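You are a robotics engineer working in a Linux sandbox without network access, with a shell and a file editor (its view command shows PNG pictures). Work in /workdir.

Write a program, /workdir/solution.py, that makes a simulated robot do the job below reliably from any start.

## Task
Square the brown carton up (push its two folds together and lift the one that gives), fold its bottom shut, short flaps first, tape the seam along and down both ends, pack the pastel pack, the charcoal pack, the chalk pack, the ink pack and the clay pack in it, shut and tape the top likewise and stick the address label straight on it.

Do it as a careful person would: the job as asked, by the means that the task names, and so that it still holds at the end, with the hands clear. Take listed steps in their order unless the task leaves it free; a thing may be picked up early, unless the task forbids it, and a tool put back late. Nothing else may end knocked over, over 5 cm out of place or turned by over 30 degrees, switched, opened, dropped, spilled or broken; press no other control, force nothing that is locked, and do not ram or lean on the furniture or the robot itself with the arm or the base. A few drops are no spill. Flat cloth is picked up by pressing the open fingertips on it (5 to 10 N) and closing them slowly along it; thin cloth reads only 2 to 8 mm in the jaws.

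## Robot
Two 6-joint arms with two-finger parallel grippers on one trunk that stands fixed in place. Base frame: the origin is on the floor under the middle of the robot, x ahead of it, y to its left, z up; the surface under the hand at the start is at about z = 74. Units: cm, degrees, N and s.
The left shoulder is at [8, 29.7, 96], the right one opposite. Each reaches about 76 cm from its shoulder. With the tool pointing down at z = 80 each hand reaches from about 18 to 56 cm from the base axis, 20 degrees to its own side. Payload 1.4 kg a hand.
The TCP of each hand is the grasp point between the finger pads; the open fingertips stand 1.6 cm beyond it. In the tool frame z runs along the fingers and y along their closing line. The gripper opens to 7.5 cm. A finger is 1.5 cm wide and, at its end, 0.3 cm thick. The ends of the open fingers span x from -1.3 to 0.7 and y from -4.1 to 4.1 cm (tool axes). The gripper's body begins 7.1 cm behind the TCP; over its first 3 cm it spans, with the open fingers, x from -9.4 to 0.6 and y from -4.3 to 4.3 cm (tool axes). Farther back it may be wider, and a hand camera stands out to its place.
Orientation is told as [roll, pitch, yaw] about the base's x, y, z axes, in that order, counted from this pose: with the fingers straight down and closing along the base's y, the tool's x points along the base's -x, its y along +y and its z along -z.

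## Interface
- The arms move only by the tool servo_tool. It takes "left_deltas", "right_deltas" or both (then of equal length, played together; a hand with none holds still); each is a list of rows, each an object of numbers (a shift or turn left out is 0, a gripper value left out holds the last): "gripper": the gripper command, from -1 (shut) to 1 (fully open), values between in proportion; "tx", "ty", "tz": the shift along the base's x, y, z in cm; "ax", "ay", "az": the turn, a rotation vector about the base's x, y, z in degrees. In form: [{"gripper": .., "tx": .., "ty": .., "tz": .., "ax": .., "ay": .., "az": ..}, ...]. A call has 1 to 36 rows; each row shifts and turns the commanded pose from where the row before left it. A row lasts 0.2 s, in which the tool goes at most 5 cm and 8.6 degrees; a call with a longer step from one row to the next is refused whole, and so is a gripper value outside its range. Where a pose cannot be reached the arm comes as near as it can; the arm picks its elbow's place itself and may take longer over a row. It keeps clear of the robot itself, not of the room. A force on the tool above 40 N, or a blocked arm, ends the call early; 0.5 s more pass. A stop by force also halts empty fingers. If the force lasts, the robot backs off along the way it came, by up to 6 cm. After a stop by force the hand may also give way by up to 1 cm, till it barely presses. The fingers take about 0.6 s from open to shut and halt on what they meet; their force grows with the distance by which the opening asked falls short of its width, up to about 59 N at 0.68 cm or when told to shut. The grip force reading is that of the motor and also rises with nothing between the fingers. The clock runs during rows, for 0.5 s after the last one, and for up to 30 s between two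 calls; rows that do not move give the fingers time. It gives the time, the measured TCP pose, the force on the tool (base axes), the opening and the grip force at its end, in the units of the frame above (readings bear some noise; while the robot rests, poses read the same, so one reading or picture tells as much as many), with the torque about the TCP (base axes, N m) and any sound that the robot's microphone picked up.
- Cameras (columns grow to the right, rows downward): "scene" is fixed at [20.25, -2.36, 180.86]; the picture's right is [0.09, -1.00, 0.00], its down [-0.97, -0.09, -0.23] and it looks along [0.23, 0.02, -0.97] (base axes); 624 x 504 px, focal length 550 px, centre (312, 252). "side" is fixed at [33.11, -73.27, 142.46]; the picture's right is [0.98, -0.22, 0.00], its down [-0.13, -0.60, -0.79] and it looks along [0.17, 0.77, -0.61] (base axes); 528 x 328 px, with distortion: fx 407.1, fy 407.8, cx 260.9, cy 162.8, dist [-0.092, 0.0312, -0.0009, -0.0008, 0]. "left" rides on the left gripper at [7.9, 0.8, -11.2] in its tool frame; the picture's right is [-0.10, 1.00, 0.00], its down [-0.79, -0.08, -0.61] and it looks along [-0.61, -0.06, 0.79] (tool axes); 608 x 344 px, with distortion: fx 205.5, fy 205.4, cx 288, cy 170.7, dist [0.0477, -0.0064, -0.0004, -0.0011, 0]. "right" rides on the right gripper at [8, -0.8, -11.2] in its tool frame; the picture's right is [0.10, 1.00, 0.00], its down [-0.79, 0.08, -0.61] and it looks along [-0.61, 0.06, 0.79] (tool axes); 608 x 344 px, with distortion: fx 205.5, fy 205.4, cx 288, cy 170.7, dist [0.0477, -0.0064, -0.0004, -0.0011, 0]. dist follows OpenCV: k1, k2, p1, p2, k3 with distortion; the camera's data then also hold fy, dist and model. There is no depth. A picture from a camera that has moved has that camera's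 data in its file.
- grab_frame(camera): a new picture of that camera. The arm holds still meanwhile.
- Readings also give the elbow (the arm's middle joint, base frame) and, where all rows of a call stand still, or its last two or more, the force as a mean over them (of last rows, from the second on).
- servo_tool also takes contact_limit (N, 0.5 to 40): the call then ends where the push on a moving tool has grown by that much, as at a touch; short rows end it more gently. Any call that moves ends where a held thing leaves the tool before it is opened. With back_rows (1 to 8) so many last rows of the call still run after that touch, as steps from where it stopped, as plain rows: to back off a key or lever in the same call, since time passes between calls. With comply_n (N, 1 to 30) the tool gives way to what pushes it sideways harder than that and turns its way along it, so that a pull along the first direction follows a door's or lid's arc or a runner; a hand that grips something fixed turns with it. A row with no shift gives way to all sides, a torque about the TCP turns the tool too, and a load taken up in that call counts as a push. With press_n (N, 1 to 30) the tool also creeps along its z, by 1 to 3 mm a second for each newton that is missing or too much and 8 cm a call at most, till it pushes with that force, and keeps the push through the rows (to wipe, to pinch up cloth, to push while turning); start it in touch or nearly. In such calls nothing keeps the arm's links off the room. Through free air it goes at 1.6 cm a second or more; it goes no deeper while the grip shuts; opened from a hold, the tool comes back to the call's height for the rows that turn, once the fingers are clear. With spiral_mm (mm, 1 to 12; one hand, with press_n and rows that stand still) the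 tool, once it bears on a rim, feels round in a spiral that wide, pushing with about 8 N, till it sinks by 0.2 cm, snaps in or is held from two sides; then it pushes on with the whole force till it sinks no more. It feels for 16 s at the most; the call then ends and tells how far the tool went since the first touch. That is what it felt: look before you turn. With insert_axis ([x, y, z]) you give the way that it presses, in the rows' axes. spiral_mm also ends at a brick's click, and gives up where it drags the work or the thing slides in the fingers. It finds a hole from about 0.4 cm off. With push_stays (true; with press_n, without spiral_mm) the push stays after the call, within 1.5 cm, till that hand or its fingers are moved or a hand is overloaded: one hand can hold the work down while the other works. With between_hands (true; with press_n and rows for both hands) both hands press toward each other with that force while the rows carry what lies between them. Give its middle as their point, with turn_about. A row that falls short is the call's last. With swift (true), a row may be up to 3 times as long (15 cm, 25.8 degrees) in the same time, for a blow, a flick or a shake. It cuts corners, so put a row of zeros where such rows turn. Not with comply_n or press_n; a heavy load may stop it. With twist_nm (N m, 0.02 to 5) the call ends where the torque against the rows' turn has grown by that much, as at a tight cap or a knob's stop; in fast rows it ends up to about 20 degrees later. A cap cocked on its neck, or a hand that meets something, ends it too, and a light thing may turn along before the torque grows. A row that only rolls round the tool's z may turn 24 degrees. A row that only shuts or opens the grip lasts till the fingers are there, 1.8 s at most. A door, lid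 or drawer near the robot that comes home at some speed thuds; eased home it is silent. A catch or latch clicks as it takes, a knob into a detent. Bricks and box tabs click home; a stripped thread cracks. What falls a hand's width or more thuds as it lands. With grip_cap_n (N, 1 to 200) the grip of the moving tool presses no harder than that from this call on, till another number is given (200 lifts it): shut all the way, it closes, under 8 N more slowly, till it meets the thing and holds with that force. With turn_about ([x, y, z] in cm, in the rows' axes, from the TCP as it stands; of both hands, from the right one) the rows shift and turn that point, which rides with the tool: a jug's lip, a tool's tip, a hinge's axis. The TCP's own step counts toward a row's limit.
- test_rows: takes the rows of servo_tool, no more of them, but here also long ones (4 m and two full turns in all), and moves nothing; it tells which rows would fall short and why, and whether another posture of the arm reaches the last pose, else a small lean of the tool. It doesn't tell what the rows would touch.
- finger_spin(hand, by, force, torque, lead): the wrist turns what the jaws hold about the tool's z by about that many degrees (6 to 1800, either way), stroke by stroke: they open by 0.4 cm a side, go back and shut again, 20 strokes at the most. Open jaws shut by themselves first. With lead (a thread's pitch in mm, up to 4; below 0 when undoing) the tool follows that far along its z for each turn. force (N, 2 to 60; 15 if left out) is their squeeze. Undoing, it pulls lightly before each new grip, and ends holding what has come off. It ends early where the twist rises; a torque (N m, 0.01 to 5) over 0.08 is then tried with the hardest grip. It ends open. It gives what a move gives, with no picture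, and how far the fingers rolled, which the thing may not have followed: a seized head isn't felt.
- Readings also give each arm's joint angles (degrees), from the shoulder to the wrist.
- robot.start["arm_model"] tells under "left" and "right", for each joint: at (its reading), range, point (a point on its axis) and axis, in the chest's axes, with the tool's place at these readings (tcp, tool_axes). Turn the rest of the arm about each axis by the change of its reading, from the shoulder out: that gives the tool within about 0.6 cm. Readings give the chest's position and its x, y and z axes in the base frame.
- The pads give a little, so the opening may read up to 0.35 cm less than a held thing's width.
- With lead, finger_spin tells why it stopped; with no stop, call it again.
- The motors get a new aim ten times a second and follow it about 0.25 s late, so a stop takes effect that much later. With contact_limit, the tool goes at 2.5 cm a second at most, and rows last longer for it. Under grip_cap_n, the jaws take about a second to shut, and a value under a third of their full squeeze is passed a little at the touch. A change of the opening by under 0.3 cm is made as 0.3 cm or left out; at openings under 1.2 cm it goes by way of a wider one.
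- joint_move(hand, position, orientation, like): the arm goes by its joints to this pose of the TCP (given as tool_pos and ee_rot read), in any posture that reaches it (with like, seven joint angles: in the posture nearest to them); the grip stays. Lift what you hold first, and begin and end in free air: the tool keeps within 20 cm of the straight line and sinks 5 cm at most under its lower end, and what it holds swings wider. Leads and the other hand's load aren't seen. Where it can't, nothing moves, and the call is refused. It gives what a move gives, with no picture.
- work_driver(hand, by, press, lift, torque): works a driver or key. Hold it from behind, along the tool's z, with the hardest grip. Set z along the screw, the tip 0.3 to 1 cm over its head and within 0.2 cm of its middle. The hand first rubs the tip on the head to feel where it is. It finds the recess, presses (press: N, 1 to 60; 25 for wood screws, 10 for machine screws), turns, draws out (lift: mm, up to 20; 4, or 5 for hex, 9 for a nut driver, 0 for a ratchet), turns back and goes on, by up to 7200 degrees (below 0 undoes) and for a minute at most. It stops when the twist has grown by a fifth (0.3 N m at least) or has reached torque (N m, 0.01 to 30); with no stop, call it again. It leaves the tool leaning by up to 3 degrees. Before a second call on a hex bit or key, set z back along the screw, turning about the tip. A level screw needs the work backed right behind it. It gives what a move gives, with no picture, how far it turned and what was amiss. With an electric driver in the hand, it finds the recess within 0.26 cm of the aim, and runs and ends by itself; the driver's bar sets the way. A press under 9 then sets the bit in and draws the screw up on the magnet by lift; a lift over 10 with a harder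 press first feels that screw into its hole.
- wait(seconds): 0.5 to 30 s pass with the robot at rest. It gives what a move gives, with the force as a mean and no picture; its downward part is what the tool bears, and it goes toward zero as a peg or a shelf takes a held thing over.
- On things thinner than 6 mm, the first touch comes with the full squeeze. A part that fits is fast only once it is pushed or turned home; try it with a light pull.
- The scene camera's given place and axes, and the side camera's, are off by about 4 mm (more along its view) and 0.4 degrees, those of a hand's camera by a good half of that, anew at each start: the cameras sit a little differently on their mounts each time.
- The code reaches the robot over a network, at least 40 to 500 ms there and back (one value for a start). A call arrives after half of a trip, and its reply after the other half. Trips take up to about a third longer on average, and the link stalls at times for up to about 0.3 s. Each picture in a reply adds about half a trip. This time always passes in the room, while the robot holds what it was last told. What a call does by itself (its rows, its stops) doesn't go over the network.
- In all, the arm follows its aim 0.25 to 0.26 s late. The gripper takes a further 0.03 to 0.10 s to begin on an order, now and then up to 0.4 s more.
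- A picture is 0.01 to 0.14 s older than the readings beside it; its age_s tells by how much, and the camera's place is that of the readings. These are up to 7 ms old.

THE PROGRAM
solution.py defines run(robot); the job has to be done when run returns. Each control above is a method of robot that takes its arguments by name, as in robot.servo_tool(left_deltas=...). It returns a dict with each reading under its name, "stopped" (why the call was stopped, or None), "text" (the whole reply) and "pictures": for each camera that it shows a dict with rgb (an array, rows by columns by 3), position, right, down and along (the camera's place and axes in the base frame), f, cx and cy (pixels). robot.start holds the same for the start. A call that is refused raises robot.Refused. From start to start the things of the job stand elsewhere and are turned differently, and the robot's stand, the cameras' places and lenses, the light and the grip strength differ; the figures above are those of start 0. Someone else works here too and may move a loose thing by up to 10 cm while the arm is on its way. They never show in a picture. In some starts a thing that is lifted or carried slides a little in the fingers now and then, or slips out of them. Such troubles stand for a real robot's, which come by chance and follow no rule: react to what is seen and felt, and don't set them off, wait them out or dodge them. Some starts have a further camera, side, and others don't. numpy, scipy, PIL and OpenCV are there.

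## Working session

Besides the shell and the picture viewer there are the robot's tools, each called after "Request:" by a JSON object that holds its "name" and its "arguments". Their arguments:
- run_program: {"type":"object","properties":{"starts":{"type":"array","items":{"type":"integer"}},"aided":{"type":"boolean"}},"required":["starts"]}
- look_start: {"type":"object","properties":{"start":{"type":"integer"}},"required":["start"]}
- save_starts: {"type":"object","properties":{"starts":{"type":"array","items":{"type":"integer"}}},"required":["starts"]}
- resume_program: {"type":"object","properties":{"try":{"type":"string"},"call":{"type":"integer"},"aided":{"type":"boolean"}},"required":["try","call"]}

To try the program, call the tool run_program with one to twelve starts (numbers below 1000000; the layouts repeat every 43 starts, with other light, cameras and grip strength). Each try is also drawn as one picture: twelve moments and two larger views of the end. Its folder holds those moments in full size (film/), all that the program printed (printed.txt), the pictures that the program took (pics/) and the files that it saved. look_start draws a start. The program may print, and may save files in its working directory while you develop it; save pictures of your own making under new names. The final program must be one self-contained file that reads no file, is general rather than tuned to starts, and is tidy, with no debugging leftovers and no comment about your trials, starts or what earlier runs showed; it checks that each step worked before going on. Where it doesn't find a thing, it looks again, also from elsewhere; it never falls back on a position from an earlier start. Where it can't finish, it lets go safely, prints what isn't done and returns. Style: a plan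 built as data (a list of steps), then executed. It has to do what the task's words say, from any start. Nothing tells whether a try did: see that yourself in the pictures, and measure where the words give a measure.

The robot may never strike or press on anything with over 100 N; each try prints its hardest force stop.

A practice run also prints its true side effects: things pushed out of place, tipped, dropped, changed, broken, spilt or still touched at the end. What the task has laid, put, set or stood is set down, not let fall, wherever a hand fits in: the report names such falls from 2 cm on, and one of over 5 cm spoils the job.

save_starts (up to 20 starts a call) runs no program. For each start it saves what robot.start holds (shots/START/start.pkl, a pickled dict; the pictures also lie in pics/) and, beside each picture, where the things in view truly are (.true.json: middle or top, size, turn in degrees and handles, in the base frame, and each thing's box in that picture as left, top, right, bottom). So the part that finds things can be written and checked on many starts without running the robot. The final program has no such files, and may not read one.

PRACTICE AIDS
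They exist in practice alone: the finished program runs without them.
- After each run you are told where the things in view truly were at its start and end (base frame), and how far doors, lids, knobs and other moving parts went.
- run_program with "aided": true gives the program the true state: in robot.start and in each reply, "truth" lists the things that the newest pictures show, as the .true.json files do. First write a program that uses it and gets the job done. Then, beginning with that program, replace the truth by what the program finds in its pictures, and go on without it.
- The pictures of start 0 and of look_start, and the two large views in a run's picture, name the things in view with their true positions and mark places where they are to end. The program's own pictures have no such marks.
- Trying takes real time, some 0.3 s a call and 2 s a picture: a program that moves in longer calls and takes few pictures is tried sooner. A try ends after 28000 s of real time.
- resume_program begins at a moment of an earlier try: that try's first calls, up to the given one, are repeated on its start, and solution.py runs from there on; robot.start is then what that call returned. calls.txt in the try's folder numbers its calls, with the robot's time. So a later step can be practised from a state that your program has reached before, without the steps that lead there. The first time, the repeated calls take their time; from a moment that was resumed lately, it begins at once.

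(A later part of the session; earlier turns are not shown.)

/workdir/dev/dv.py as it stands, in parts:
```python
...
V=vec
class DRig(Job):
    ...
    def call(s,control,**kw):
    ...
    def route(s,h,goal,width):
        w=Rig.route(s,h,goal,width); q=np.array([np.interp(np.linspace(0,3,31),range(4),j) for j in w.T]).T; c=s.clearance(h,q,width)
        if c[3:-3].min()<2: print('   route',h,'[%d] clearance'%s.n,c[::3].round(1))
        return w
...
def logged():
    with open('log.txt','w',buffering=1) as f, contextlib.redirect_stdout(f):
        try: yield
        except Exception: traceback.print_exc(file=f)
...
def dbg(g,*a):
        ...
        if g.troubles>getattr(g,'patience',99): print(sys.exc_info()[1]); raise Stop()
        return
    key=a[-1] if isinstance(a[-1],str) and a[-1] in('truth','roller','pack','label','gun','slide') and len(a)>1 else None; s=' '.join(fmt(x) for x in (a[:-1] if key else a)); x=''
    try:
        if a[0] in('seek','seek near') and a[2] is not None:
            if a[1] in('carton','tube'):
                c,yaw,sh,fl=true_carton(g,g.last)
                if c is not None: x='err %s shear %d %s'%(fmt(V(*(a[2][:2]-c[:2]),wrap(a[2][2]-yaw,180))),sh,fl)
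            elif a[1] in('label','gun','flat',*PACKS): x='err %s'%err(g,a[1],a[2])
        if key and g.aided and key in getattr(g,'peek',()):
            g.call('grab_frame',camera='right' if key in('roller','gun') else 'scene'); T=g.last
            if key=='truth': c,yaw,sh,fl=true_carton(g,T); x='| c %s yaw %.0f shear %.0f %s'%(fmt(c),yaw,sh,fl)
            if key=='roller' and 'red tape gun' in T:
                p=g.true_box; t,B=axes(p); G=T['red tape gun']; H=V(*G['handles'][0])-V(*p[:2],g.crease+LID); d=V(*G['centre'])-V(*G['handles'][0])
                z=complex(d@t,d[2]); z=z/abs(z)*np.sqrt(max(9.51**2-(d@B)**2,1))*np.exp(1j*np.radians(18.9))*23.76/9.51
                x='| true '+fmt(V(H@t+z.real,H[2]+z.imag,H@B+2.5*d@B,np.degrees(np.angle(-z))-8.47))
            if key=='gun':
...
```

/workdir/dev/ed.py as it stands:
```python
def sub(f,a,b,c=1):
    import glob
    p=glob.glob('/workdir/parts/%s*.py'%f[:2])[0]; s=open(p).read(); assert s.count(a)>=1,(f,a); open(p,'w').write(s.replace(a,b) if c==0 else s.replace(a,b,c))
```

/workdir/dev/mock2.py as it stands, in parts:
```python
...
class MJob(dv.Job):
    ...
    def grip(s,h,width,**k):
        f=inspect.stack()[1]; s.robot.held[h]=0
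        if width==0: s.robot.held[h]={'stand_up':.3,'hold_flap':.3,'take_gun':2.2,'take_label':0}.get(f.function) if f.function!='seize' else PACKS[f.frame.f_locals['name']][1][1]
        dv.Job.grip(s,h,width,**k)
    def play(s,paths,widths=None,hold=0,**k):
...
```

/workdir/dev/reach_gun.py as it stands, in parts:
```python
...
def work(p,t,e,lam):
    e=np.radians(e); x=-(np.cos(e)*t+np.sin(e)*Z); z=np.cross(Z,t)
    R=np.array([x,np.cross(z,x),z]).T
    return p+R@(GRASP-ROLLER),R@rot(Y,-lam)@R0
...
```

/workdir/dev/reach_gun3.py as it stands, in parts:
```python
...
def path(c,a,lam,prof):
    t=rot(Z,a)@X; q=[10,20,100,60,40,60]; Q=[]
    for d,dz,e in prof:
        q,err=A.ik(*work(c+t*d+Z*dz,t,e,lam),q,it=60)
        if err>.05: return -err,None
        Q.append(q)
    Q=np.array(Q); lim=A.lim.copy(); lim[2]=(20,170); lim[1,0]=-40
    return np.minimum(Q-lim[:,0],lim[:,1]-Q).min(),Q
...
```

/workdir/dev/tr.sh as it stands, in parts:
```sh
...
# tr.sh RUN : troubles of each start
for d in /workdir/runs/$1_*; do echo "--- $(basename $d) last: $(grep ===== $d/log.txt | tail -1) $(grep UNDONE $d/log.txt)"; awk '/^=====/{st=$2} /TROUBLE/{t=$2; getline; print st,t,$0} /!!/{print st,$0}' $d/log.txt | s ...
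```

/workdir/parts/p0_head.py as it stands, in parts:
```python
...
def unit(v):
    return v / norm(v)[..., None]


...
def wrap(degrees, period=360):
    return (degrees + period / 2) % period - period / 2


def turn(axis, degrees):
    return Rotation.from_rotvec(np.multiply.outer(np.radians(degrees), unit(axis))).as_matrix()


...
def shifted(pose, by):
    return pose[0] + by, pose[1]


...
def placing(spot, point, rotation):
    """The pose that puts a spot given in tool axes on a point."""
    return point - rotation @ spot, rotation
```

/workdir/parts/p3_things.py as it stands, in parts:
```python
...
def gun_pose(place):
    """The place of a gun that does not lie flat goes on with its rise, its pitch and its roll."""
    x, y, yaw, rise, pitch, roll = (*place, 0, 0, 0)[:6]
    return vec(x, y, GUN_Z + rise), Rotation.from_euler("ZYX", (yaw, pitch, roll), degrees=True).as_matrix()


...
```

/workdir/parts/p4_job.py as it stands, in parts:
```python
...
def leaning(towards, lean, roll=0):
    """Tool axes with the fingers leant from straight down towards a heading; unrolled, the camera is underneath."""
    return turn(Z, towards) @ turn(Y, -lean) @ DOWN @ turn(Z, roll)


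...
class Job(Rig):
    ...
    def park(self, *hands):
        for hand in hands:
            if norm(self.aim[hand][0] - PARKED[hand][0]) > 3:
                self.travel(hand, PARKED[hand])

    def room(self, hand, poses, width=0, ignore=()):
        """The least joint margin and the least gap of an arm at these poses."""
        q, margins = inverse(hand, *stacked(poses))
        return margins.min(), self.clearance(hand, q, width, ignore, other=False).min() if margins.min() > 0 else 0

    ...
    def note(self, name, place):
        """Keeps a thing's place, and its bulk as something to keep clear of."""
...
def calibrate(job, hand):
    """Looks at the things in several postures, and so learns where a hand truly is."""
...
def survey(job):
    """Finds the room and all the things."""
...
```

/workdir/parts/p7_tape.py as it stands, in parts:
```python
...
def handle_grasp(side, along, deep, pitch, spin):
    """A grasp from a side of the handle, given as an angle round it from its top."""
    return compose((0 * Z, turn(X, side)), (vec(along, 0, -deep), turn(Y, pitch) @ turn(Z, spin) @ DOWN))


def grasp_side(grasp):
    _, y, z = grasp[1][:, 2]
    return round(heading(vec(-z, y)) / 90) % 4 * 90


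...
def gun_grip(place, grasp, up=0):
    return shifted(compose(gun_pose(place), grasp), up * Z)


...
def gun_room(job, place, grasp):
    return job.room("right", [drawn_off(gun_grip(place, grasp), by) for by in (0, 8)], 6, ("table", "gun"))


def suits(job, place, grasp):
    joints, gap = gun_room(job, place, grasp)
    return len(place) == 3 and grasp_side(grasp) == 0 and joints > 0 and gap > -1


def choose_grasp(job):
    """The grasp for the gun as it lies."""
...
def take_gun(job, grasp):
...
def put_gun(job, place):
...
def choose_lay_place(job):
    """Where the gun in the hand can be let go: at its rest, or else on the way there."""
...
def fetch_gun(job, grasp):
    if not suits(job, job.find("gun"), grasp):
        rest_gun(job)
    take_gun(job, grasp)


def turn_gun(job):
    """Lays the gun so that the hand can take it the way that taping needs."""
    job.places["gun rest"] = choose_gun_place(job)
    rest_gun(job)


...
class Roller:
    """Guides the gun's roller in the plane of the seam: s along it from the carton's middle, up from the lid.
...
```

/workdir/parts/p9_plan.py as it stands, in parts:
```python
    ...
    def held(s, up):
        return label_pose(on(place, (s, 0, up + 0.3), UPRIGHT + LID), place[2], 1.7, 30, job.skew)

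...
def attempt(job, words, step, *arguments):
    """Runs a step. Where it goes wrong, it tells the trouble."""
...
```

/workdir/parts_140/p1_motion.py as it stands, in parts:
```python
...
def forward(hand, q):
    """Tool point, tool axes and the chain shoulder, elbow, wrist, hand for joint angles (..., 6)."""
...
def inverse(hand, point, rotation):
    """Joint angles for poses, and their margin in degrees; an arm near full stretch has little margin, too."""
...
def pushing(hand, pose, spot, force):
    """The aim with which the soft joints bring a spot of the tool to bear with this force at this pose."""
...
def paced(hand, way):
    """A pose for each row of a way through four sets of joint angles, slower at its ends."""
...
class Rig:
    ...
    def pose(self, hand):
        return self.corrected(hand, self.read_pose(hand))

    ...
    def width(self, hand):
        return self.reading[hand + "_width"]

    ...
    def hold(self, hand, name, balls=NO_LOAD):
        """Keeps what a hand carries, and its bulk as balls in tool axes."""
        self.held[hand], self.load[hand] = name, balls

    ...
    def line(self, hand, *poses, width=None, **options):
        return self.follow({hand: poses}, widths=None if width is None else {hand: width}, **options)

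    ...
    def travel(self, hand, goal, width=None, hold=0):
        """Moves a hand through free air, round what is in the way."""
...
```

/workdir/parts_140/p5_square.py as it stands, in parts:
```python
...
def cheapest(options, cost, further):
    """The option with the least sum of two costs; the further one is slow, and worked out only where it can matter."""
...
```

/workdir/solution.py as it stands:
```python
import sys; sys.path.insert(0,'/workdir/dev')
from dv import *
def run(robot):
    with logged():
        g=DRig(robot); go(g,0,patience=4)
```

```bash
cd /workdir/dev; cat > e.py <<'EOF'
from ed import sub
sub('p7','''abs(wrap(side)) / 40 + abs(wrap(side, 90)) / 10 + ''','''abs(wrap(side)) / 40 + ''')
sub('p7','''    sides = [side + skew for side in LAID for skew in (-20, 0, 20) if gun_grip(place, handle_grasp(side + skew, 0, 0, 0, 0))[1][2, 2] < -0.3]
''','''    sides = [side for side in LAID if (gun_pose(place)[1] @ turn(X, side))[2, 2] > 0.25]
''')
sub('p7','''    return len(place) == 3 and grasp_side(grasp) == 0 and joints''','''    return len(place) == 3 and joints''')
sub('p7','''    if suits(job, rest, job.grasp):
        return rest
''','''    if not any(attitude) and gun_room(job, rest, job.grasp)[0] > 0:
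        return rest
''')
sub('p9','''put_gun(job, job.places["gun rest"])''','''put_gun(job, choose_lay_place(job))''')
EOF
python3 e.py; export OMP_NUM_THREADS=1; python3 mock2.py 3 7; cat > drop.py <<'EOF'
import sys; sys.path.insert(0,'/workdir/dev')
from dv import *
import dv
def run(robot):
    with logged():
        g=DRig(robot); S=int(os.getcwd().split('start')[-1]); rng=np.random.default_rng(S+SEED)
        g.peek=('gun',)
        survey(g); calibrate(g,'right'); turn_gun(g)
        g.places['carton']=V(*g.work,TAPING_YAW,90)
        for k in range(3):
            print('===== drop',k); g.tag='d%d'%k; g.failures=0
            fetch_gun(g,REVERSED)
            P=paced('right',g.route('right',Roller(g).aim(-17,6,45),None)); n=int(len(P)*rng.uniform(0.3,1))
            g.play({'right':P[:n]}); p=g.aim['right']; q=inverse('right',*p)[0]; q[5]=np.clip(q[5]+rng.uniform(-50,50),-110,110)
            g.line('right',forward('right',q)[:2],may_stop=True); g.line('right',g.aim['right'],width=rng.choice([2.6,3,5]),hold=8,may_stop=True); g.grip('right',7); g.hold('right',None); g.park('right')
            for t in (1,2):
                g.failures=t; tr=attempt(g,'rest',rest_gun)
                if tr is None: break
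                attempt(g,'let go',let_go)
            g.call('grab_frame',camera='right'); print('RESULT',k,t,tr,g.truth['red tape gun'],g.places['gun rest'])
            if tr is not None: break
SEED=0
EOF
cp drop.py ../solution.py; sed -i "s/elif a\[1\] in('label','gun','flat',\*PACKS): x='err %s'%err(g,a\[1\],a\[2\])/elif a[1]=='gun' and len(a[2])>3: G=g.last.get('red tape gun'); x='true %s %s tilt %s'%(fmt(V(*G['handles'][0])-GUN_Z*Z),G['yaw'],G['tilt']) if G else ''\n            elif a[1] in('label','gun','flat',*PACKS): x='err %s'%err(g,a[1],a[2])/" dv.py
```

```text
3 f18 W[41  0] |29 lay_label:mr 0.8 t1004
7 f23 W[41  0] t1012
```

Request:
{"name": "run_program", "arguments": {"starts": [43,44,45,46], "aided": true}}

```text
start 43: the program ran to its end; ended at 118 s after 64 calls; force stops 0; side effects: none; picture: runs/141_start43/film.png
truly, at the start (base frame, cm): brown carton middle [40.0, 3.1, 74.2], turned -71.0 degrees; pastel pack middle [39.6, 21.7, 75.2], turned 4.0 degrees; brown carton inside top [35.7, 1.7, 81.8], turned -71.0 degrees; charcoal pack middle [43.1, 32.8, 75.1], turned -98.0 degrees; chalk pack middle [54.8, 28.4, 75.4], turned 76.0 degrees; ink pack middle [65.8, 21.6, 76.0], turned -104.0 degrees; clay pack middle [65.0, 12.6, 75.2], turned 78.0 degrees; address label middle [71.5, -22.8, 81.5], turned -119.0 degrees; brown carton front bottom flap middle [31.5, 0.2, 74.2], turned to 0.0 degrees (shut 90.0, open 0.0); brown carton left bottom flap middle [30.8, 3.7, 74.8], turned to 0.0 degrees (shut 90.0, open 0.0); brown carton back bottom flap middle [36.4, -14.0, 75.1], turned to 0.0 degrees (shut 90.0, open 0.0); brown carton left wall middle [38.8, 6.4, 74.8], turned to 2.0 degrees (shut 90.0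, open 0.0); brown carton back wall middle [44.8, -11.1, 75.1], turned to 178.0 degrees (shut 90.0, open 0.0); brown carton left top flap middle [46.9, 9.2, 74.8], turned to 0.0 degrees (shut 90.0, open 0.0); brown carton front top flap middle [48.4, 6.0, 74.2], turned to 0.0 degrees (shut 90.0, open 0.0); brown carton back top flap middle [53.2, -8.2, 75.1], turned to 0.0 degrees (shut 90.0, open 0.0)
truly, at the end (base frame, cm): brown carton middle [40.0, 3.1, 74.2], turned -71.0 degrees; pastel pack middle [39.6, 21.7, 75.2], turned 4.0 degrees; brown carton inside top [35.7, 1.7, 81.8], turned -71.0 degrees; charcoal pack middle [43.1, 32.8, 75.1], turned -98.0 degrees; chalk pack middle [54.8, 28.4, 75.4], turned 76.0 degrees; ink pack middle [65.8, 21.6, 76.0], turned -104.0 degrees; clay pack middle [65.0, 12.6, 75.2], turned 78.0 degrees; address label middle [71.5, -22.8, 81.5], turned -119.0 degrees; brown carton left bottom flap middle [30.8, 3.7, 74.8], turned to 0.0 degrees (shut 90.0, open 0.0); brown carton front bottom flap middle [31.5, 0.2, 74.2], turned to 0.0 degrees (shut 90.0, open 0.0); brown carton left wall middle [38.8, 6.4, 74.8], turned to 2.0 degrees (shut 90.0, open 0.0); brown carton back bottom flap middle [36.4, -14.0, 75.1], turned to 0.0 degrees (shut 90.0, open 0.0); brown carton left top flap middle [46.9, 9.2, 74.8], turned to 0.0 degrees (shut 90.0, open 0.0); brown carton front top flap middle [48.4, 6.0, 74.2], turned to 0.0 degrees (shut 90.0, open 0.0)
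truly, parts that move: brown carton front bottom flap turns from 90 (shut) to 0 (open) degrees: 0 at the start, 0 to 0 on the way, 0 at the end; brown carton left bottom flap turns from 90 (shut) to 0 (open) degrees: 0 at the start, 0 to 0 on the way, 0 at the end; brown carton back bottom flap turns from 90 (shut) to 0 (open) degrees: 0 at the start, 0 to 0 on the way, 0 at the end; brown carton left wall turns from 90 (shut) to 0 (open) degrees: 2 at the start, 2 to 2 on the way, 2 at the end; brown carton back wall turns from 90 (shut) to 0 (open) degrees: 178 at the start, 178 to 178 on the way, 178 at the end; brown carton left top flap turns from 90 (shut) to 0 (open) degrees: 0 at the start, 0 to 0 on the way, 0 at the end; brown carton front top flap turns from 90 (shut) to 0 (open) degrees: 0 at the start, 0 to 0 on the way, 0 at the end; brown carton back top flap turns from 90 (shut) to 0 (open) degrees: 0 at the start, 0 to 0 on the way, 0 at the end

start 44: the program ran to its end; ended at 293 s after 150 calls; force stops 0; side effects: none; picture: runs/141_start44/film.png
truly, at the start (base frame, cm): brown carton middle [36.3, 5.3, 74.2], turned -88.0 degrees; pastel pack middle [41.8, 23.8, 75.2], turned -161.0 degrees; brown carton inside top [31.8, 5.2, 81.8], turned -88.0 degrees; charcoal pack middle [30.2, 28.5, 75.1], turned -49.0 degrees; chalk pack middle [58.7, 2.9, 75.4], turned -140.0 degrees; ink pack middle [55.4, 37.0, 76.0], turned 120.0 degrees; clay pack middle [51.9, 22.9, 75.2], turned -14.0 degrees; address label middle [65.6, -23.7, 81.5], turned -78.0 degrees; red tape gun middle [41.7, -28.5, 76.9], turned -8.0 degrees; yellow t-shirt middle [48.1, -52.8, 77.2], its own corners (two of the hem, then the upper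 outer ends) [[48.9, -64.4, 74.2], [51.4, -50.5, 74.1], [43.4, -51.8, 74.1], [50.9, -56.8, 76.3]], the middle of its top edge [47.1, -60.8, 77.8], 20% lying open; brown carton left wall middle [36.2, 8.8, 74.8], turned to 2.0 degrees (shut 90.0, open 0.0); brown carton left top flap middle [44.7, 9.1, 74.8], turned to 0.0 degrees (shut 90.0, open 0.0); brown carton left bottom flap middle [27.7, 8.6, 74.8], turned to 0.0 degrees (shut 90.0, open 0.0); brown carton front top flap middle [45.2, 5.6, 74.2], turned to 0.0 degrees (shut 90.0, open 0.0); brown carton right bottom flap middle [28.3, -13.4, 74.4], turned to -0.0 degrees (shut 90.0, open 0.0); brown carton front bottom flap middle [27.4, 5.0, 74.2], turned to 0.0 degrees (shut 90.0, open 0.0)
truly, at the end (base frame, cm): brown carton middle [35.8, 5.3, 74.2], turned -91.0 degrees; pastel pack middle [41.8, 23.8, 75.2], turned -161.0 degrees; brown carton inside top [31.3, 5.4, 81.9], turned -91.0 degrees; charcoal pack middle [30.2, 28.5, 75.1], turned -49.0 degrees; chalk pack middle [59.0, 7.7, 75.4], turned -126.0 degrees; ink pack middle [55.4, 37.0, 76.0], turned 120.0 degrees; clay pack middle [51.9, 22.9, 75.2], turned -14.0 degrees; address label middle [65.6, -23.7, 81.5], turned -78.0 degrees; brown carton left bottom flap middle [27.4, 9.0, 74.8], turned to 0.4 degrees (shut 90.0, open 0.0); brown carton front bottom flap middle [26.9, 5.4, 74.2], turned to -0.0 degrees (shut 90.0, open 0.0); brown carton back bottom flap middle [26.7, -9.5, 75.1], turned to -0.3 degrees (shut 90.0, open 0.0); brown carton left wall middle [35.8, 8.8, 74.8], turned to 2.0 degrees (shut 90.0, open 0.0); brown carton back wall middle [35.5, -9.7, 75.1], turned to 178.0 degrees (shut 90.0, open 0.0); brown carton left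 top flap middle [44.3, 8.7, 74.8], turned to 0.4 degrees (shut 90.0, open 0.0); brown carton front top flap middle [44.7, 5.1, 74.2], turned to 0.0 degrees (shut 90.0, open 0.0); yellow t-shirt middle [48.1, -53.0, 77.0], its own corners (two of the hem, then the upper outer ends) [[48.8, -64.7, 74.2], [51.8, -51.0, 74.1], [43.4, -51.8, 74.1], [50.9, -57.0, 76.2]], the middle of its top edge [46.9, -61.0, 77.8], 21% lying open
truly, parts that move: brown carton left wall turns from 90 (shut) to 0 (open) degrees: 2 at the start, 2 to 2 on the way, 2 at the end; brown carton left top flap turns from 90 (shut) to 0 (open) degrees: 0 at the start, 0 to 0.4 on the way, 0.4 at the end; brown carton left bottom flap turns from 90 (shut) to 0 (open) degrees: 0 at the start, 0 to 0.4 on the way, 0.4 at the end; brown carton front top flap turns from 90 (shut) to 0 (open) degrees: 0 at the start, 0 to 0 on the way, 0 at the end; brown carton right bottom flap turns from 90 (shut) to 0 (open) degrees: -0 at the start, -0 to 0.3 on the way, 0.3 at the end; brown carton front bottom flap turns from 90 (shut) to 0 (open) degrees: 0 at the start, 0 to 0 on the way, -0 at the end; brown carton back bottom flap turns from 90 (shut) to 0 (open) degrees: 0 at the start, -0.3 to 0.1 on the way, -0.3 at the end; brown carton right wall turns from 90 (shut) to 0 (open) degrees: 2 at the start, 2 to 2 on the way, 2 at the end

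start 45: the program ran to its end; ended at 243 s after 128 calls; force stops 0; side effects: none; picture: runs/141_start45/film.png
truly, at the start (base frame, cm): brown carton middle [35.4, 7.2, 74.2], turned -86.0 degrees; pastel pack middle [27.0, 27.7, 75.2], turned -130.0 degrees; brown carton inside top [30.9, 7.0, 81.8], turned -86.0 degrees; charcoal pack middle [26.5, 37.1, 75.1], turned -88.0 degrees; chalk pack middle [54.3, 11.6, 75.4], turned -12.0 degrees; ink pack middle [40.9, 32.5, 76.0], turned 134.0 degrees; clay pack middle [53.9, 24.5, 75.2], turned 114.0 degrees; address label middle [60.7, -26.3, 81.5], turned -79.0 degrees; brown carton back bottom flap middle [27.4, -8.3, 75.1], turned to 0.0 degrees (shut 90.0, open 0.0); brown carton back wall middle [36.3, -7.7, 75.1], turned to 178.0 degrees (shut 90.0, open 0.0); brown carton front bottom flap middle [26.5, 6.7, 74.2], turned to 0.0 degrees (shut 90.0, open 0.0); brown carton left bottom flap middle [26.7, 10.2, 74.8], turned to 0.0 degrees (shut 90.0, open 0.0); brown carton left wall middle [35.1, 10.7, 74.8], turned to 2.0 degrees (shut 90.0, open 0.0); brown carton back top flap middle [45.2, -7.2, 75.1], turned to 0.0 degrees (shut 90.0, open 0.0); brown carton front top flap middle [44.2, 7.8, 74.2], turned to 0.0 degrees (shut 90.0, open 0.0); brown carton left top flap middle [43.6, 11.3, 74.8], turned to 0.0 degrees (shut 90.0, open 0.0)
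truly, at the end (base frame, cm): brown carton middle [34.9, 9.7, 74.2], turned -97.0 degrees; pastel pack middle [27.0, 27.7, 75.2], turned -130.0 degrees; brown carton inside top [30.5, 10.2, 81.9], turned -97.0 degrees; charcoal pack middle [26.5, 37.1, 75.1], turned -88.0 degrees; chalk pack middle [54.3, 11.6, 75.4], turned -12.0 degrees; ink pack middle [40.9, 32.5, 76.0], turned 134.0 degrees; clay pack middle [53.9, 24.5, 75.2], turned 114.0 degrees; address label middle [60.7, -26.3, 81.5], turned -79.0 degrees; brown carton front bottom flap middle [26.1, 10.8, 74.2], turned to 0.9 degrees (shut 90.0, open 0.0); brown carton left bottom flap middle [26.9, 14.2, 74.9], turned to -1.1 degrees (shut 90.0, open 0.0); brown carton back bottom flap middle [24.3, -4.1, 75.1], turned to 0.2 degrees (shut 90.0, open 0.0); brown carton left wall middle [35.4, 13.2, 74.8], turned to 2.0 degrees (shut 90.0, open 0.0); brown carton back wall middle [33.2, -5.2, 75.1], turned to 178.0 degrees (shut 90.0, open 0.0); red tape gun middle [43.6, -37.0, 76.9], turned -133.0 degrees; brown carton left top flap middle [43.8, 12.2, 74.9], turned to -1.1 degrees (shut 90.0, open 0.0); yellow t-shirt middle [43.1, -53.0, 77.1], its own corners (two of the hem, then the upper outer ends) [[43.9, -64.5, 74.2], [46.4, -50.5, 74.1], [38.4, -51.8, 74.1], [45.9, -56.9, 76.3]], the middle of its top edge [42.0, -60.9, 77.8], 20% lying open
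truly, parts that move: brown carton back bottom flap turns from 90 (shut) to 0 (open) degrees: 0 at the start, 0 to 0.2 on the way, 0.2 at the end; brown carton back wall turns from 90 (shut) to 0 (open) degrees: 178 at the start, 178 to 178 on the way, 178 at the end; brown carton front bottom flap turns from 90 (shut) to 0 (open) degrees: 0 at the start, -0.1 to 0.9 on the way, 0.9 at the end; brown carton left bottom flap turns from 90 (shut) to 0 (open) degrees: 0 at the start, -1.1 to 0.5 on the way, -1.1 at the end; brown carton left wall turns from 90 (shut) to 0 (open) degrees: 2 at the start, 2 to 2 on the way, 2 at the end; brown carton back top flap turns from 90 (shut) to 0 (open) degrees: 0 at the start, -0.3 to 0.5 on the way, -0.3 at the end; brown carton front top flap turns from 90 (shut) to 0 (open) degrees: 0 at the start, 0 to 1.1 on the way, 1.1 at the end; brown carton left top flap turns from 90 (shut) to 0 (open) degrees: 0 at the start, -1.1 to 0.4 on the way, -1.1 at the end

start 46: the program ran to its end; ended at 129 s after 74 calls; force stops 0; side effects: none; picture: runs/141_start46/film.png
truly, at the start (base frame, cm): brown carton middle [30.1, 4.7, 74.2], turned -68.0 degrees; pastel pack middle [26.0, 25.1, 75.2], turned -119.0 degrees; brown carton inside top [26.0, 3.1, 81.8], turned -68.0 degrees; charcoal pack middle [29.6, 36.9, 75.1], turned -156.0 degrees; chalk pack middle [45.2, 37.4, 75.4], turned -96.0 degrees; ink pack middle [60.6, 21.0, 76.0], turned 173.0 degrees; clay pack middle [48.9, 24.6, 75.2], turned -21.0 degrees; address label middle [60.8, -21.1, 81.5], turned -123.0 degrees; brown carton front bottom flap middle [21.9, 1.4, 74.2], turned to 0.0 degrees (shut 90.0, open 0.0); brown carton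 left bottom flap middle [20.9, 4.8, 74.8], turned to 0.0 degrees (shut 90.0, open 0.0); brown carton left wall middle [28.8, 8.0, 74.8], turned to 2.0 degrees (shut 90.0, open 0.0); brown carton back bottom flap middle [27.5, -12.5, 75.1], turned to 0.0 degrees (shut 90.0, open 0.0); brown carton back wall middle [35.7, -9.2, 75.1], turned to 178.0 degrees (shut 90.0, open 0.0); brown carton front top flap middle [38.4, 8.1, 74.2], turned to 0.0 degrees (shut 90.0, open 0.0); brown carton left top flap middle [36.7, 11.2, 74.8], turned to 0.0 degrees (shut 90.0, open 0.0); brown carton right bottom flap middle [29.2, -15.6, 74.4], turned to -0.0 degrees (shut 90.0, open 0.0)
truly, at the end (base frame, cm): brown carton middle [30.1, 4.7, 74.2], turned -68.0 degrees; pastel pack middle [26.0, 25.1, 75.2], turned -119.0 degrees; brown carton inside top [26.0, 3.1, 81.8], turned -68.0 degrees; charcoal pack middle [29.6, 36.9, 75.1], turned -156.0 degrees; chalk pack middle [45.2, 37.4, 75.4], turned -96.0 degrees; ink pack middle [60.6, 21.0, 76.0], turned 173.0 degrees; clay pack middle [48.9, 24.6, 75.2], turned -21.0 degrees; address label middle [60.8, -21.1, 81.5], turned -123.0 degrees; brown carton left bottom flap middle [20.9, 4.8, 74.8], turned to 0.0 degrees (shut 90.0, open 0.0); brown carton front bottom flap middle [21.9, 1.4, 74.2], turned to 0.0 degrees (shut 90.0, open 0.0); brown carton left wall middle [28.8, 8.0, 74.8], turned to 2.0 degrees (shut 90.0, open 0.0); brown carton left top flap middle [36.7, 11.2, 74.8], turned to 0.0 degrees (shut 90.0, open 0.0); brown carton front top flap middle [38.4, 8.1, 74.2], turned to 0.0 degrees (shut 90.0, open 0.0); brown carton back bottom flap middle [27.5, -12.5, 75.1], turned to 0.0 degrees (shut 90.0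, open 0.0); yellow t-shirt middle [43.1, -52.9, 77.2], its own corners (two of the hem, then the upper outer ends) [[43.9, -64.4, 74.2], [46.4, -50.5, 74.1], [38.4, -51.8, 74.1], [45.9, -56.8, 76.3]], the middle of its top edge [42.0, -60.9, 77.8], 20% lying open; brown carton back wall middle [35.7, -9.2, 75.1], turned to 178.0 degrees (shut 90.0, open 0.0)
truly, parts that move: brown carton front bottom flap turns from 90 (shut) to 0 (open) degrees: 0 at the start, 0 to 0 on the way, 0 at the end; brown carton left bottom flap turns from 90 (shut) to 0 (open) degrees: 0 at the start, 0 to 0 on the way, 0 at the end; brown carton left wall turns from 90 (shut) to 0 (open) degrees: 2 at the start, 2 to 2 on the way, 2 at the end; brown carton back bottom flap turns from 90 (shut) to 0 (open) degrees: 0 at the start, 0 to 0 on the way, 0 at the end; brown carton back wall turns from 90 (shut) to 0 (open) degrees: 178 at the start, 178 to 178 on the way, 178 at the end; brown carton front top flap turns from 90 (shut) to 0 (open) degrees: 0 at the start, 0 to 0 on the way, 0 at the end; brown carton left top flap turns from 90 (shut) to 0 (open) degrees: 0 at the start, 0 to 0 on the way, 0 at the end; brown carton right bottom flap turns from 90 (shut) to 0 (open) degrees: -0 at the start, -0 to -0 on the way, -0 at the end
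```

```bash
cd /workdir; for s in 43 44 45 46; do echo "--- $s"; sed -n '/===== drop 0/,$p' runs/141_start$s/log.txt | sed -E 's/ +/ /g; s/\[ /[/g' | grep -v SOUND | cut -c1-190; done
```

```text
--- 43
===== drop 0
[37 t68] seek gun None 
[39 t73] seek gun [32.3 -47.9 52.8] err [-0.1 0.5 -0.2]
[41 t77] seek gun [32.5 -48.4 53.5] err [0.1 0. 0.5]
[47 t85] gun taken 2.2 [5. 0. -0.8] [0.4 0. -0.9] [0.9 -0. 0.4] [-0. 0.1 -0.3] 
[49 t88] lifted | handle [0.5 -0. -0.2] centre-handle [9.3 1.7 0.7]
 route right [49] clearance [1.4 2. 2.7 4.2 3.5 3.1 3.8 4.7 4.7 4.8 4.8]
[55 t105] seek gun [85.3 -40.7 161.8 0.6 -21.6 -85. ] 
TROUBLE [55] Failed rest_gun:153 > take_gun:74 > travel:352 > route:27 > route:322
Could not rest: the right arm cannot reach [82. -39. 84.]
[59 t111] seek gun [85.2 -40.7 161.5 0.5 -22.1 -85.9] 
[59 t111] rejoin right [0. 0.1 0. ] [0.3 0.1 -0.4] 
TROUBLE [60] Failed rest_gun:153 > take_gun:74 > travel:352 > route:27 > route:322
Could not rest: the right arm cannot reach [82. -39. 84.]
RESULT 0 2 the right arm cannot reach [82. -39. 84.] {'name': 'red tape gun', 'centre': [76.9, -38.4, 78.9], 'size': [30.7, 12.5, 5.8], 'yaw': 161.0, 'tilt': 90, 'foot_top_z': [67.6, 90.3], 
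--- 44
===== drop 0
[36 t63] seek gun None 
[38 t67] seek gun None 
[39 t67] seek gun [28.2 -44.1 32.5] err [-0.7 0.2 -0.5]
[41 t72] seek gun [28.3 -44.3 33. ] err [-0.6 -0. -0. ]
[45 t78] gun taken 2.2 [5. 0. -0.8] [0.4 0. -0.9] [0.9 -0. 0.4] [0.2 -0.1 0.2] 
[47 t80] lifted | handle [0.6 -0.3 -0.3] centre-handle [9.3 1.8 0.1]
[53 t92] seek gun [48.7 -43. 102.1 2.6 -24.3 -95.6] 
[55 t97] seek gun [49. -43.5 100.6 0.6 -19.5 -92.7] true [49.1 -43.8 1.1] 100.0 tilt 90
[61 t106] gun taken 3.4 [3.7 0.8 -0. ] [-0.3 1. -0. ] [1. 0.3 -0. ] [-0.2 0.1 -0.4] 
[63 t108] lifted | handle [-0.1 -0.9 -0.3] centre-handle [9.2 2.1 0.1]
 route right [63] clearance [-1.6 2. 3.3 3.7 3.7 3.8 3.9 3.8 3.6 3. 2.7]
[66 t118] gun down [52. -30. 195. 1.8 0. -18. ] [-0.3 -0. -0.2] 
[70 t127] seek gun [53.7 -30.6 -172.3] err [-0. 0. 0.7]
[72 t133] seek gun [53.5 -30.4 -172.8] err [-0.2 0.2 0.2]
[76 t141] gun taken 2.2 [3.7 0. -0.8] [-0.3 0. -1. ] [1. -0. -0.3] [0.3 -0.1 -0. ] 
[78 t143] lifted | handle [0.3 0.1 -0.2] centre-handle [9.3 1.7 0.2]
 route right [78] clearance [0.4 1.6 2.8 3.8 4.1 4.2 4.3 4.3 3.2 1.9 0.2]
[81 t151] gun down [32. -50. 75. -0. 0. 0.] [0.1 -0.2 0.3] 
[85 t156] seek gun None 
[86 t156] seek gun None 
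[87 t156] seek gun [32.7 -49.8 78.5] err [-0.5 0.1 1.5]
[89 t165] seek gun [32.7 -49.6 77.9] err [-0.5 0.3 0.9]
[93 t172] gun taken 2.2 [1.5 0. -0.8] [0. 0. -1.] [-1. 0. 0.] [0.2 -0.1 0. ] 
[95 t175] lifted | handle [-0.1 -0.4 -0.1] centre-handle [9.3 1.7 -0.1]
 route right [95] clearance [0.1 1.6 3.2 4.7 4.7 4.7 4. 3.5 3.5 2. 0.4]
[98 t181] gun down [28. -44. 32.] [-0.3 -0.4 0.4] 
RESULT 0 1 None {'name': 'red tape gun', 'centre': [35.2, -38.5, 76.9], 'size': [30.7, 12.5, 5.8], 'yaw': 33.0, 'tilt': 0, 'foot_top_z': [74.0, 79.8], 'handles': [[28.3, -45.0, 76.9]]} [28. 
===== drop 1
[102 t183] seek gun None 
[104 t188] seek gun None 
[105 t188] seek gun [27.5 -44.8 32.4] err [-0.8 0.2 -0.6]
[107 t193] seek gun [27.7 -45. 33. ] err [-0.6 0. 0. ]
[111 t199] gun taken 2.2 [5. 0. -0.8] [0.4 0. -0.9] [0.9 -0. 0.4] [0.2 -0.1 -0. ] 
[113 t201] lifted | handle [0.6 -0.2 -0.2] centre-handle [9.3 1.7 0.3]
[117 t214] STRAYED right [-0.5 0. -6.4] [-3.8 10.6 -0.2] 
[120 t221] seek gun [75.7 -12.9 189.6 0.9 3.5 180.8] 
[122 t228] seek gun None 
[123 t228] seek gun None 
[129 t244] gun taken 0.0 [3.7 0. 0.8] [-0.9 0. 0.5] [0.5 0. 0.9] [1.8 0.5 12.5] 
TROUBLE [129] Failed rest_gun:153 > take_gun:90
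Could not rest: the fingers missed the gun's handle
[132 t251] rejoin right [0.4 0.1 -0.3] [0.7 -1.2 0.1] 
[135 t257] seek gun [79.7 -13.1 185.3 0.2 1.4 178.8] 
[137 t266] seek gun None 
[138 t266] seek gun None 
[144 t279] gun taken 0.0 [3.7 0. 0.8] [-0.9 0. 0.5] [0.5 0. 0.9] [2.1 0.7 11.7] 
TROUBLE [144] Failed rest_gun:153 > take_gun:90
Could not rest: the fingers missed the gun's handle
[147 t285] rejoin right [0.6 -0.3 -0.4] [0.4 -0.8 -0. ] 
RESULT 1 2 the fingers missed the gun's handle {'name': 'red tape gun', 'centre': [72.5, -11.8, 76.7], 'size': [30.7, 12.5, 5.8], 'yaw': -175.0, 'tilt': 176, 'foot_top_z': [72.7, 80.8], 'han
--- 45
===== drop 0
[36 t64] seek gun None 
[38 t69] seek gun [26.7 -46.2 54.2] err [-0. 0.3 1.2]
[40 t72] seek gun [26.7 -46. 53.4] err [0. 0.5 0.4]
[44 t78] gun taken 2.2 [5. 0. -0.8] [0.4 0. -0.9] [0.9 -0. 0.4] [0.1 0.1 0.1] 
[46 t80] lifted | handle [-0.5 -0.2 -0.2] centre-handle [9.4 1.7 0.1]
[52 t94] seek gun [57.2 -2.8 -123.2] err [-0.3 0.1 1.8]
[54 t101] seek gun None 
[55 t101] seek gun None 
[59 t111] gun taken 2.2 [3.7 0. -0.8] [-0.5 0. -0.9] [0.9 -0. -0.5] [0.2 0.2 -0.1] 
[61 t113] lifted | handle [0.2 -0.2 -0.3] centre-handle [9.3 1.8 0.8]
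[64 t123] gun down [26. -46. 53.] [0.1 0. 0.4] 
RESULT 0 1 None {'name': 'red tape gun', 'centre': [31.3, -37.8, 76.9], 'size': [30.7, 12.5, 5.8], 'yaw': 57.0, 'tilt': 0, 'foot_top_z': [74.0, 79.8], 'handles': [[27.6, -46.6, 76.9]]} [26. 
===== drop 1
[68 t126] seek gun None 
[70 t130] seek gun [27.4 -46.2 56.8] err [-0.2 0.4 -0.2]
[72 t133] seek gun [27.6 -46.1 57. ] err [0. 0.5 0. ]
[76 t138] gun taken 2.2 [5. 0. -0.8] [0.4 0. -0.9] [0.9 -0. 0.4] [0.2 0.1 -0. ] 
[78 t140] lifted | handle [-0.6 -0.2 -0.2] centre-handle [9.3 1.7 0.2]
[84 t157] seek gun [61.1 -22. 142.3 6. 2.8 -93.3] 
[86 t163] seek gun [61. -21.3 144.1 5.6 0.1 -98.8] true [61.4 -22.4 6. ] 142.0 tilt 90
[91 t171] gun taken 3.5 [3.7 -0.5 0. ] [-0.5 0.9 -0. ] [0.9 0.5 -0. ] [0.1 -0. 0. ] 
TROUBLE [91] Failed rest_gun:153 > take_gun:90
Could not rest: the fingers missed the gun's handle
[95 t176] rejoin right [0.4 -0.2 -1.7] [-0.1 0.7 0.4] 
[98 t181] seek gun [61.3 -21.5 144. 6.2 4. -92.6] 
[100 t186] seek gun None 
[101 t186] seek gun [61.2 -21.6 143.8 6.2 4.3 -92.6] true [61.7 -22. 6. ] 144.0 tilt 90
[105 t195] gun taken 3.4 [1.5 -0.5 0. ] [-0.5 0.9 -0. ] [0.9 0.5 -0. ] [0.2 -0. -0. ] 
[107 t197] lifted | handle [-0.5 0.2 0.6] centre-handle [7.8 5.4 0. ]
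[110 t206] gun down [48. -30. 195. 1.8 0. -18. ] [0. 0.1 1.1] 
[114 t214] seek gun [48.5 -28.7 -132.6] err [-0.3 0.4 0.4]
[116 t222] seek gun [48.7 -28.6 -132.6] err [-0.1 0.5 0.4]
[122 t233] gun taken 0.0 [5. 0. -0.8] [0.4 0. -0.9] [0.9 -0. 0.4] [2.2 -1.7 2.4] 
TROUBLE [122] Failed rest_gun:153 > take_gun:90
Could not rest: the fingers missed the gun's handle
[125 t237] rejoin right [0. -0.6 -1.7] [-0.5 1. 0.1] 
RESULT 1 2 the fingers missed the gun's handle {'name': 'red tape gun', 'centre': [43.6, -37.0, 76.9], 'size': [30.7, 12.5, 5.8], 'yaw': -133.0, 'tilt': 0, 'foot_top_z': [74.0, 79.8], 'handl
--- 46
===== drop 0
[40 t68] seek gun None 
[42 t73] seek gun None 
[43 t73] seek gun None 
[45 t77] seek gun None 
[47 t80] seek gun None 
[49 t83] seek gun [23.6 -51.2 61.5] err [0.2 -0.7 0.5]
[51 t87] seek gun [22.6 -51.9 60.4] err [-0.8 -1.4 -0.6]
[57 t95] gun taken 2.2 [5. 0. -0.8] [0.4 0. -0.9] [0.9 -0. 0.4] [-0.2 0.2 -0.4] 
[59 t97] lifted | handle [2.1 -0.1 0.1] centre-handle [9.4 1.8 0.5]
 route right [59] clearance [1.2 2. 2.9 3.4 3. 3.2 4.4 4.8 4.3 4.8 4.8]
[65 t116] seek gun [69. 7.3 158.1] err [22.1 12. 4.1]
TROUBLE [65] Failed rest_gun:153 > take_gun:74 > travel:352 > route:27 > route:322
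Could not rest: the right arm cannot reach [66. 9. 82.]
[69 t122] seek gun [69. 7.3 158.1] err [22.1 12. 4.1]
[69 t122] rejoin right [-0. 0.1 0. ] [0.2 -0.1 -0.5] 
TROUBLE [70] Failed rest_gun:153 > take_gun:74 > travel:352 > route:27 > route:322
Could not rest: the right arm cannot reach [66. 9. 82.]
RESULT 0 2 the right arm cannot reach [66. 9. 82.] {'name': 'red tape gun', 'centre': [55.3, -8.2, 109.7], 'size': [30.7, 12.5, 5.8], 'yaw': -26.0, 'tilt': 76, 'foot_top_z': [96.4, 122.9], '
```

```bash
cd /workdir/dev; cat > e.py <<'EOF'
from ed import sub
sub('p7','job.width("right") < 3.5','job.width("right") < 3.9')
sub('p7','joints > 0 and gap > -1','joints > 0 and gap > (0.5 if job.failures else -1)')
sub('p7','''    """The grasp for the gun as it lies."""''','''    """The grasp for the gun as it lies, if there is one."""''')
sub('p7','''        return 0.3 * max(0, 12 - joints) + 20 * (joints < 1) + 4 * max(0, 0.4 - gap) + 3 * abs(pose[1][2, 1])
''','''        return 0.3 * max(0, 12 - joints) + 4 * max(0, 0.5 - gap) + 3 * abs(pose[1][2, 1]) if joints > 1 and gap > -0.4 else np.inf
''')
sub('p7','''    return handle_grasp(*cheapest(product(sides, (-2, 1.5, 3.7), (0.8, 0, -0.5), range(-60, 61, 15), (0, 180)), cost, strain))
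''','''    way = cheapest(product(sides, (-2, 1.5, 3.7), (0.8, 0, -0.5), range(-60, 61, 15), (0, 180)), cost, strain)
    return way and handle_grasp(*way)


def drag_gun(job):
    """Draws a gun whose handle the hand cannot get at towards the open, with the fingertips on its roll."""
    def poses(lean):
        return [placing(TIP, point, leaning(*lean)) for point in (top + 4 * Z, top, top + 11 * way)]

    def mark(lean):
        joints, gap = job.room("right", poses(lean), 0, ("gun",))
        return min(joints / 4, 2) + min(gap, 2) - lean[1] / 20

    point, rotation = gun_pose(job.places["gun"])
    top = point + rotation @ ROLL + 2.8 / max(abs(rotation[2, 2]), 0.53) * Z
    way = unit(vec(job.work[0], -28, top[2]) - top)
    over, down, end = poses(max(product(range(-90, 91, 15), range(0, 43, 7), (-100, -50, 0, 50, 100)), key=mark))
    job.travel("right", over, width=0, hold=1)
    job.line("right", down, pushing("right", down, TIP, -9 * Z), pushing("right", end, TIP, 4 * way - 9 * Z), speed=1, hold=2)
    dbg(job, "dragged", top, job.pose("right")[0] - end[0], end[1][:, 2])
    job.line("right", job.pose("right"), shifted(job.pose("right"), 6 * Z), speed=1.5)
    job.note("gun", job.places["gun"] + np.r_[11 * way, 0, 0, 0][:len(job.places["gun"])])
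''')
sub('p7','''    for _ in range(4):
        if not job.held["right"]:
            take_gun(job, choose_grasp(job))
        put_gun(job, choose_lay_place(job))
        if job.places["gun"] is job.places["gun rest"]:
''','''    for _ in range(6):
        if not job.held["right"] and (grasp := choose_grasp(job)):
            take_gun(job, grasp)
        if job.held["right"]:
            put_gun(job, choose_lay_place(job))
        else:
            drag_gun(job)
        if job.places["gun"] is job.places["gun rest"]:
''')
EOF
python3 e.py; sed -i 's/^        g=DRig(robot); S=/        g=auto(robot,"139",11); S=/; /survey(g); calibrate/d; s/^        g.places\[.carton.\]=V.*/        steer(g,TAPING_YAW+2); g.park(*SIDE)/; s/rng.uniform(-50,50)/rng.uniform(-25,25)/' drop.py; cat drop.py | head -9; cp drop.py ../solution.py; cd ..; grep "CHECKPOINT 11" runs/139_start*/log.txt
```

```text
import sys; sys.path.insert(0,'/workdir/dev')
from dv import *
import dv
def run(robot):
    with logged():
        g=auto(robot,"139",11); S=int(os.getcwd().split('start')[-1]); rng=np.random.default_rng(S+SEED)
        g.peek=('gun',)
        steer(g,TAPING_YAW+2); g.park(*SIDE)
        for k in range(3):
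runs/139_start108/log.txt:CHECKPOINT 11 call 246 t 418.7
runs/139_start109/log.txt:CHECKPOINT 11 call 238 t 438.6
runs/139_start110/log.txt:CHECKPOINT 11 call 241 t 381.1
runs/139_start113/log.txt:CHECKPOINT 11 call 261 t 409.5
runs/139_start45/log.txt:CHECKPOINT 11 call 232 t 358.5
runs/139_start46/log.txt:CHECKPOINT 11 call 236 t 381.2
runs/139_start50/log.txt:CHECKPOINT 11 call 240 t 409.7
runs/139_start59/log.txt:CHECKPOINT 11 call 258 t 465.2
runs/139_start73/log.txt:CHECKPOINT 11 call 253 t 394.7
runs/139_start77/log.txt:CHECKPOINT 11 call 233 t 367.4
runs/139_start81/log.txt:CHECKPOINT 11 call 235 t 383.6
runs/139_start82/log.txt:CHECKPOINT 11 call 244 t 447.4
```

Request:
{"name": "resume_program", "arguments": {"try": "139_start45", "call": 232, "aided": true}}

```text
start 45: the program ran to its end; ended at 465 s after 61 calls; force stops 0; side effects: none; picture: runs/142_start45/film.png
truly, at the start (base frame, cm): brown carton middle [35.4, 7.2, 74.2], turned -86.0 degrees; pastel pack middle [27.0, 27.7, 75.2], turned -130.0 degrees; brown carton inside top [30.9, 7.0, 81.8], turned -86.0 degrees; charcoal pack middle [26.5, 37.1, 75.1], turned -88.0 degrees; chalk pack middle [54.3, 11.6, 75.4], turned -12.0 degrees; ink pack middle [40.9, 32.5, 76.0], turned 134.0 degrees; clay pack middle [53.9, 24.5, 75.2], turned 114.0 degrees; address label middle [60.7, -26.3, 81.5], turned -79.0 degrees; brown carton back bottom flap middle [27.4, -8.3, 75.1], turned to 0.0 degrees (shut 90.0, open 0.0); brown carton back wall middle [36.3, -7.7, 75.1], turned to 178.0 degrees (shut 90.0, open 0.0); brown carton front bottom flap middle [26.5, 6.7, 74.2], turned to 0.0 degrees (shut 90.0, open 0.0); brown carton left bottom flap middle [26.7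, 10.2, 74.8], turned to 0.0 degrees (shut 90.0, open 0.0); brown carton left wall middle [35.1, 10.7, 74.8], turned to 2.0 degrees (shut 90.0, open 0.0); brown carton back top flap middle [45.2, -7.2, 75.1], turned to 0.0 degrees (shut 90.0, open 0.0); brown carton front top flap middle [44.2, 7.8, 74.2], turned to 0.0 degrees (shut 90.0, open 0.0); brown carton left top flap middle [43.6, 11.3, 74.8], turned to 0.0 degrees (shut 90.0, open 0.0)
truly, at the end (base frame, cm): brown carton middle [44.2, 7.1, 86.6], turned 151.0 degrees; pastel pack middle [27.0, 27.7, 75.2], turned -130.0 degrees; brown carton inside top [40.4, 0.4, 91.1], turned 151.0 degrees; charcoal pack middle [26.5, 37.1, 75.1], turned -88.0 degrees; chalk pack middle [55.6, 14.5, 75.4], turned -25.0 degrees; ink pack middle [40.9, 32.5, 76.0], turned 134.0 degrees; clay pack middle [53.9, 24.5, 75.2], turned 114.0 degrees; address label middle [60.7, -26.3, 81.5], turned -79.0 degrees; brown carton right wall middle [30.8, 5.7, 86.6], turned to 91.4 degrees (shut 90.0, open 0.0); brown carton right bottom flap middle [34.2, 4.0, 90.9], turned to 96.1 degrees (shut 90.0, open 0.0); red tape gun middle [21.2, -51.9, 76.7], turned 2.0 degrees; brown carton right top flap middle [30.8, 5.7, 78.2], turned to 0.4 degrees (shut 90.0, open 0.0); brown carton back bottom flap middle [38.4, -4.0, 94.2], turned to 49.8 degrees (shut 90.0, open 0.0); brown carton front bottom flap middle [42.7, 4.5, 94.0], turned to 52.6 degrees (shut 90.0, open 0.0); brown carton back wall middle [37.0, -6.5, 86.6], turned to 88.6 degrees (shut 90.0, open 0.0); brown carton back top flap middle [37.1, -6.4, 77.8], turned to 1.9 degrees (shut 90.0, open 0.0)
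truly, parts that move: brown carton back bottom flap turns from 90 (shut) to 0 (open) degrees: 0 at the start, -1.8 to 86.9 on the way, 49.8 at the end; brown carton back wall turns from 90 (shut) to 0 (open) degrees: 178 at the start, 45 to 178 on the way, 88.6 at the end; brown carton front bottom flap turns from 90 (shut) to 0 (open) degrees: 0 at the start, -14 to 90.5 on the way, 52.6 at the end; brown carton left bottom flap turns from 90 (shut) to 0 (open) degrees: 0 at the start, 0 to 160.9 on the way, 93.4 at the end; brown carton left wall turns from 90 (shut) to 0 (open) degrees: 2 at the start, 2 to 135 on the way, 91.4 at the end; brown carton back top flap turns from 90 (shut) to 0 (open) degrees: 0 at the start, 0 to 5.1 on the way, 1.9 at the end; brown carton front top flap turns from 90 (shut) to 0 (open) degrees: 0 at the start, -0.2 to 2.1 on the way, 0.3 at the end; brown carton left top flap turns from 90 (shut) to 0 (open) degrees: 0 at the start, 0 to 0.2 on the way, 0.2 at the end
```

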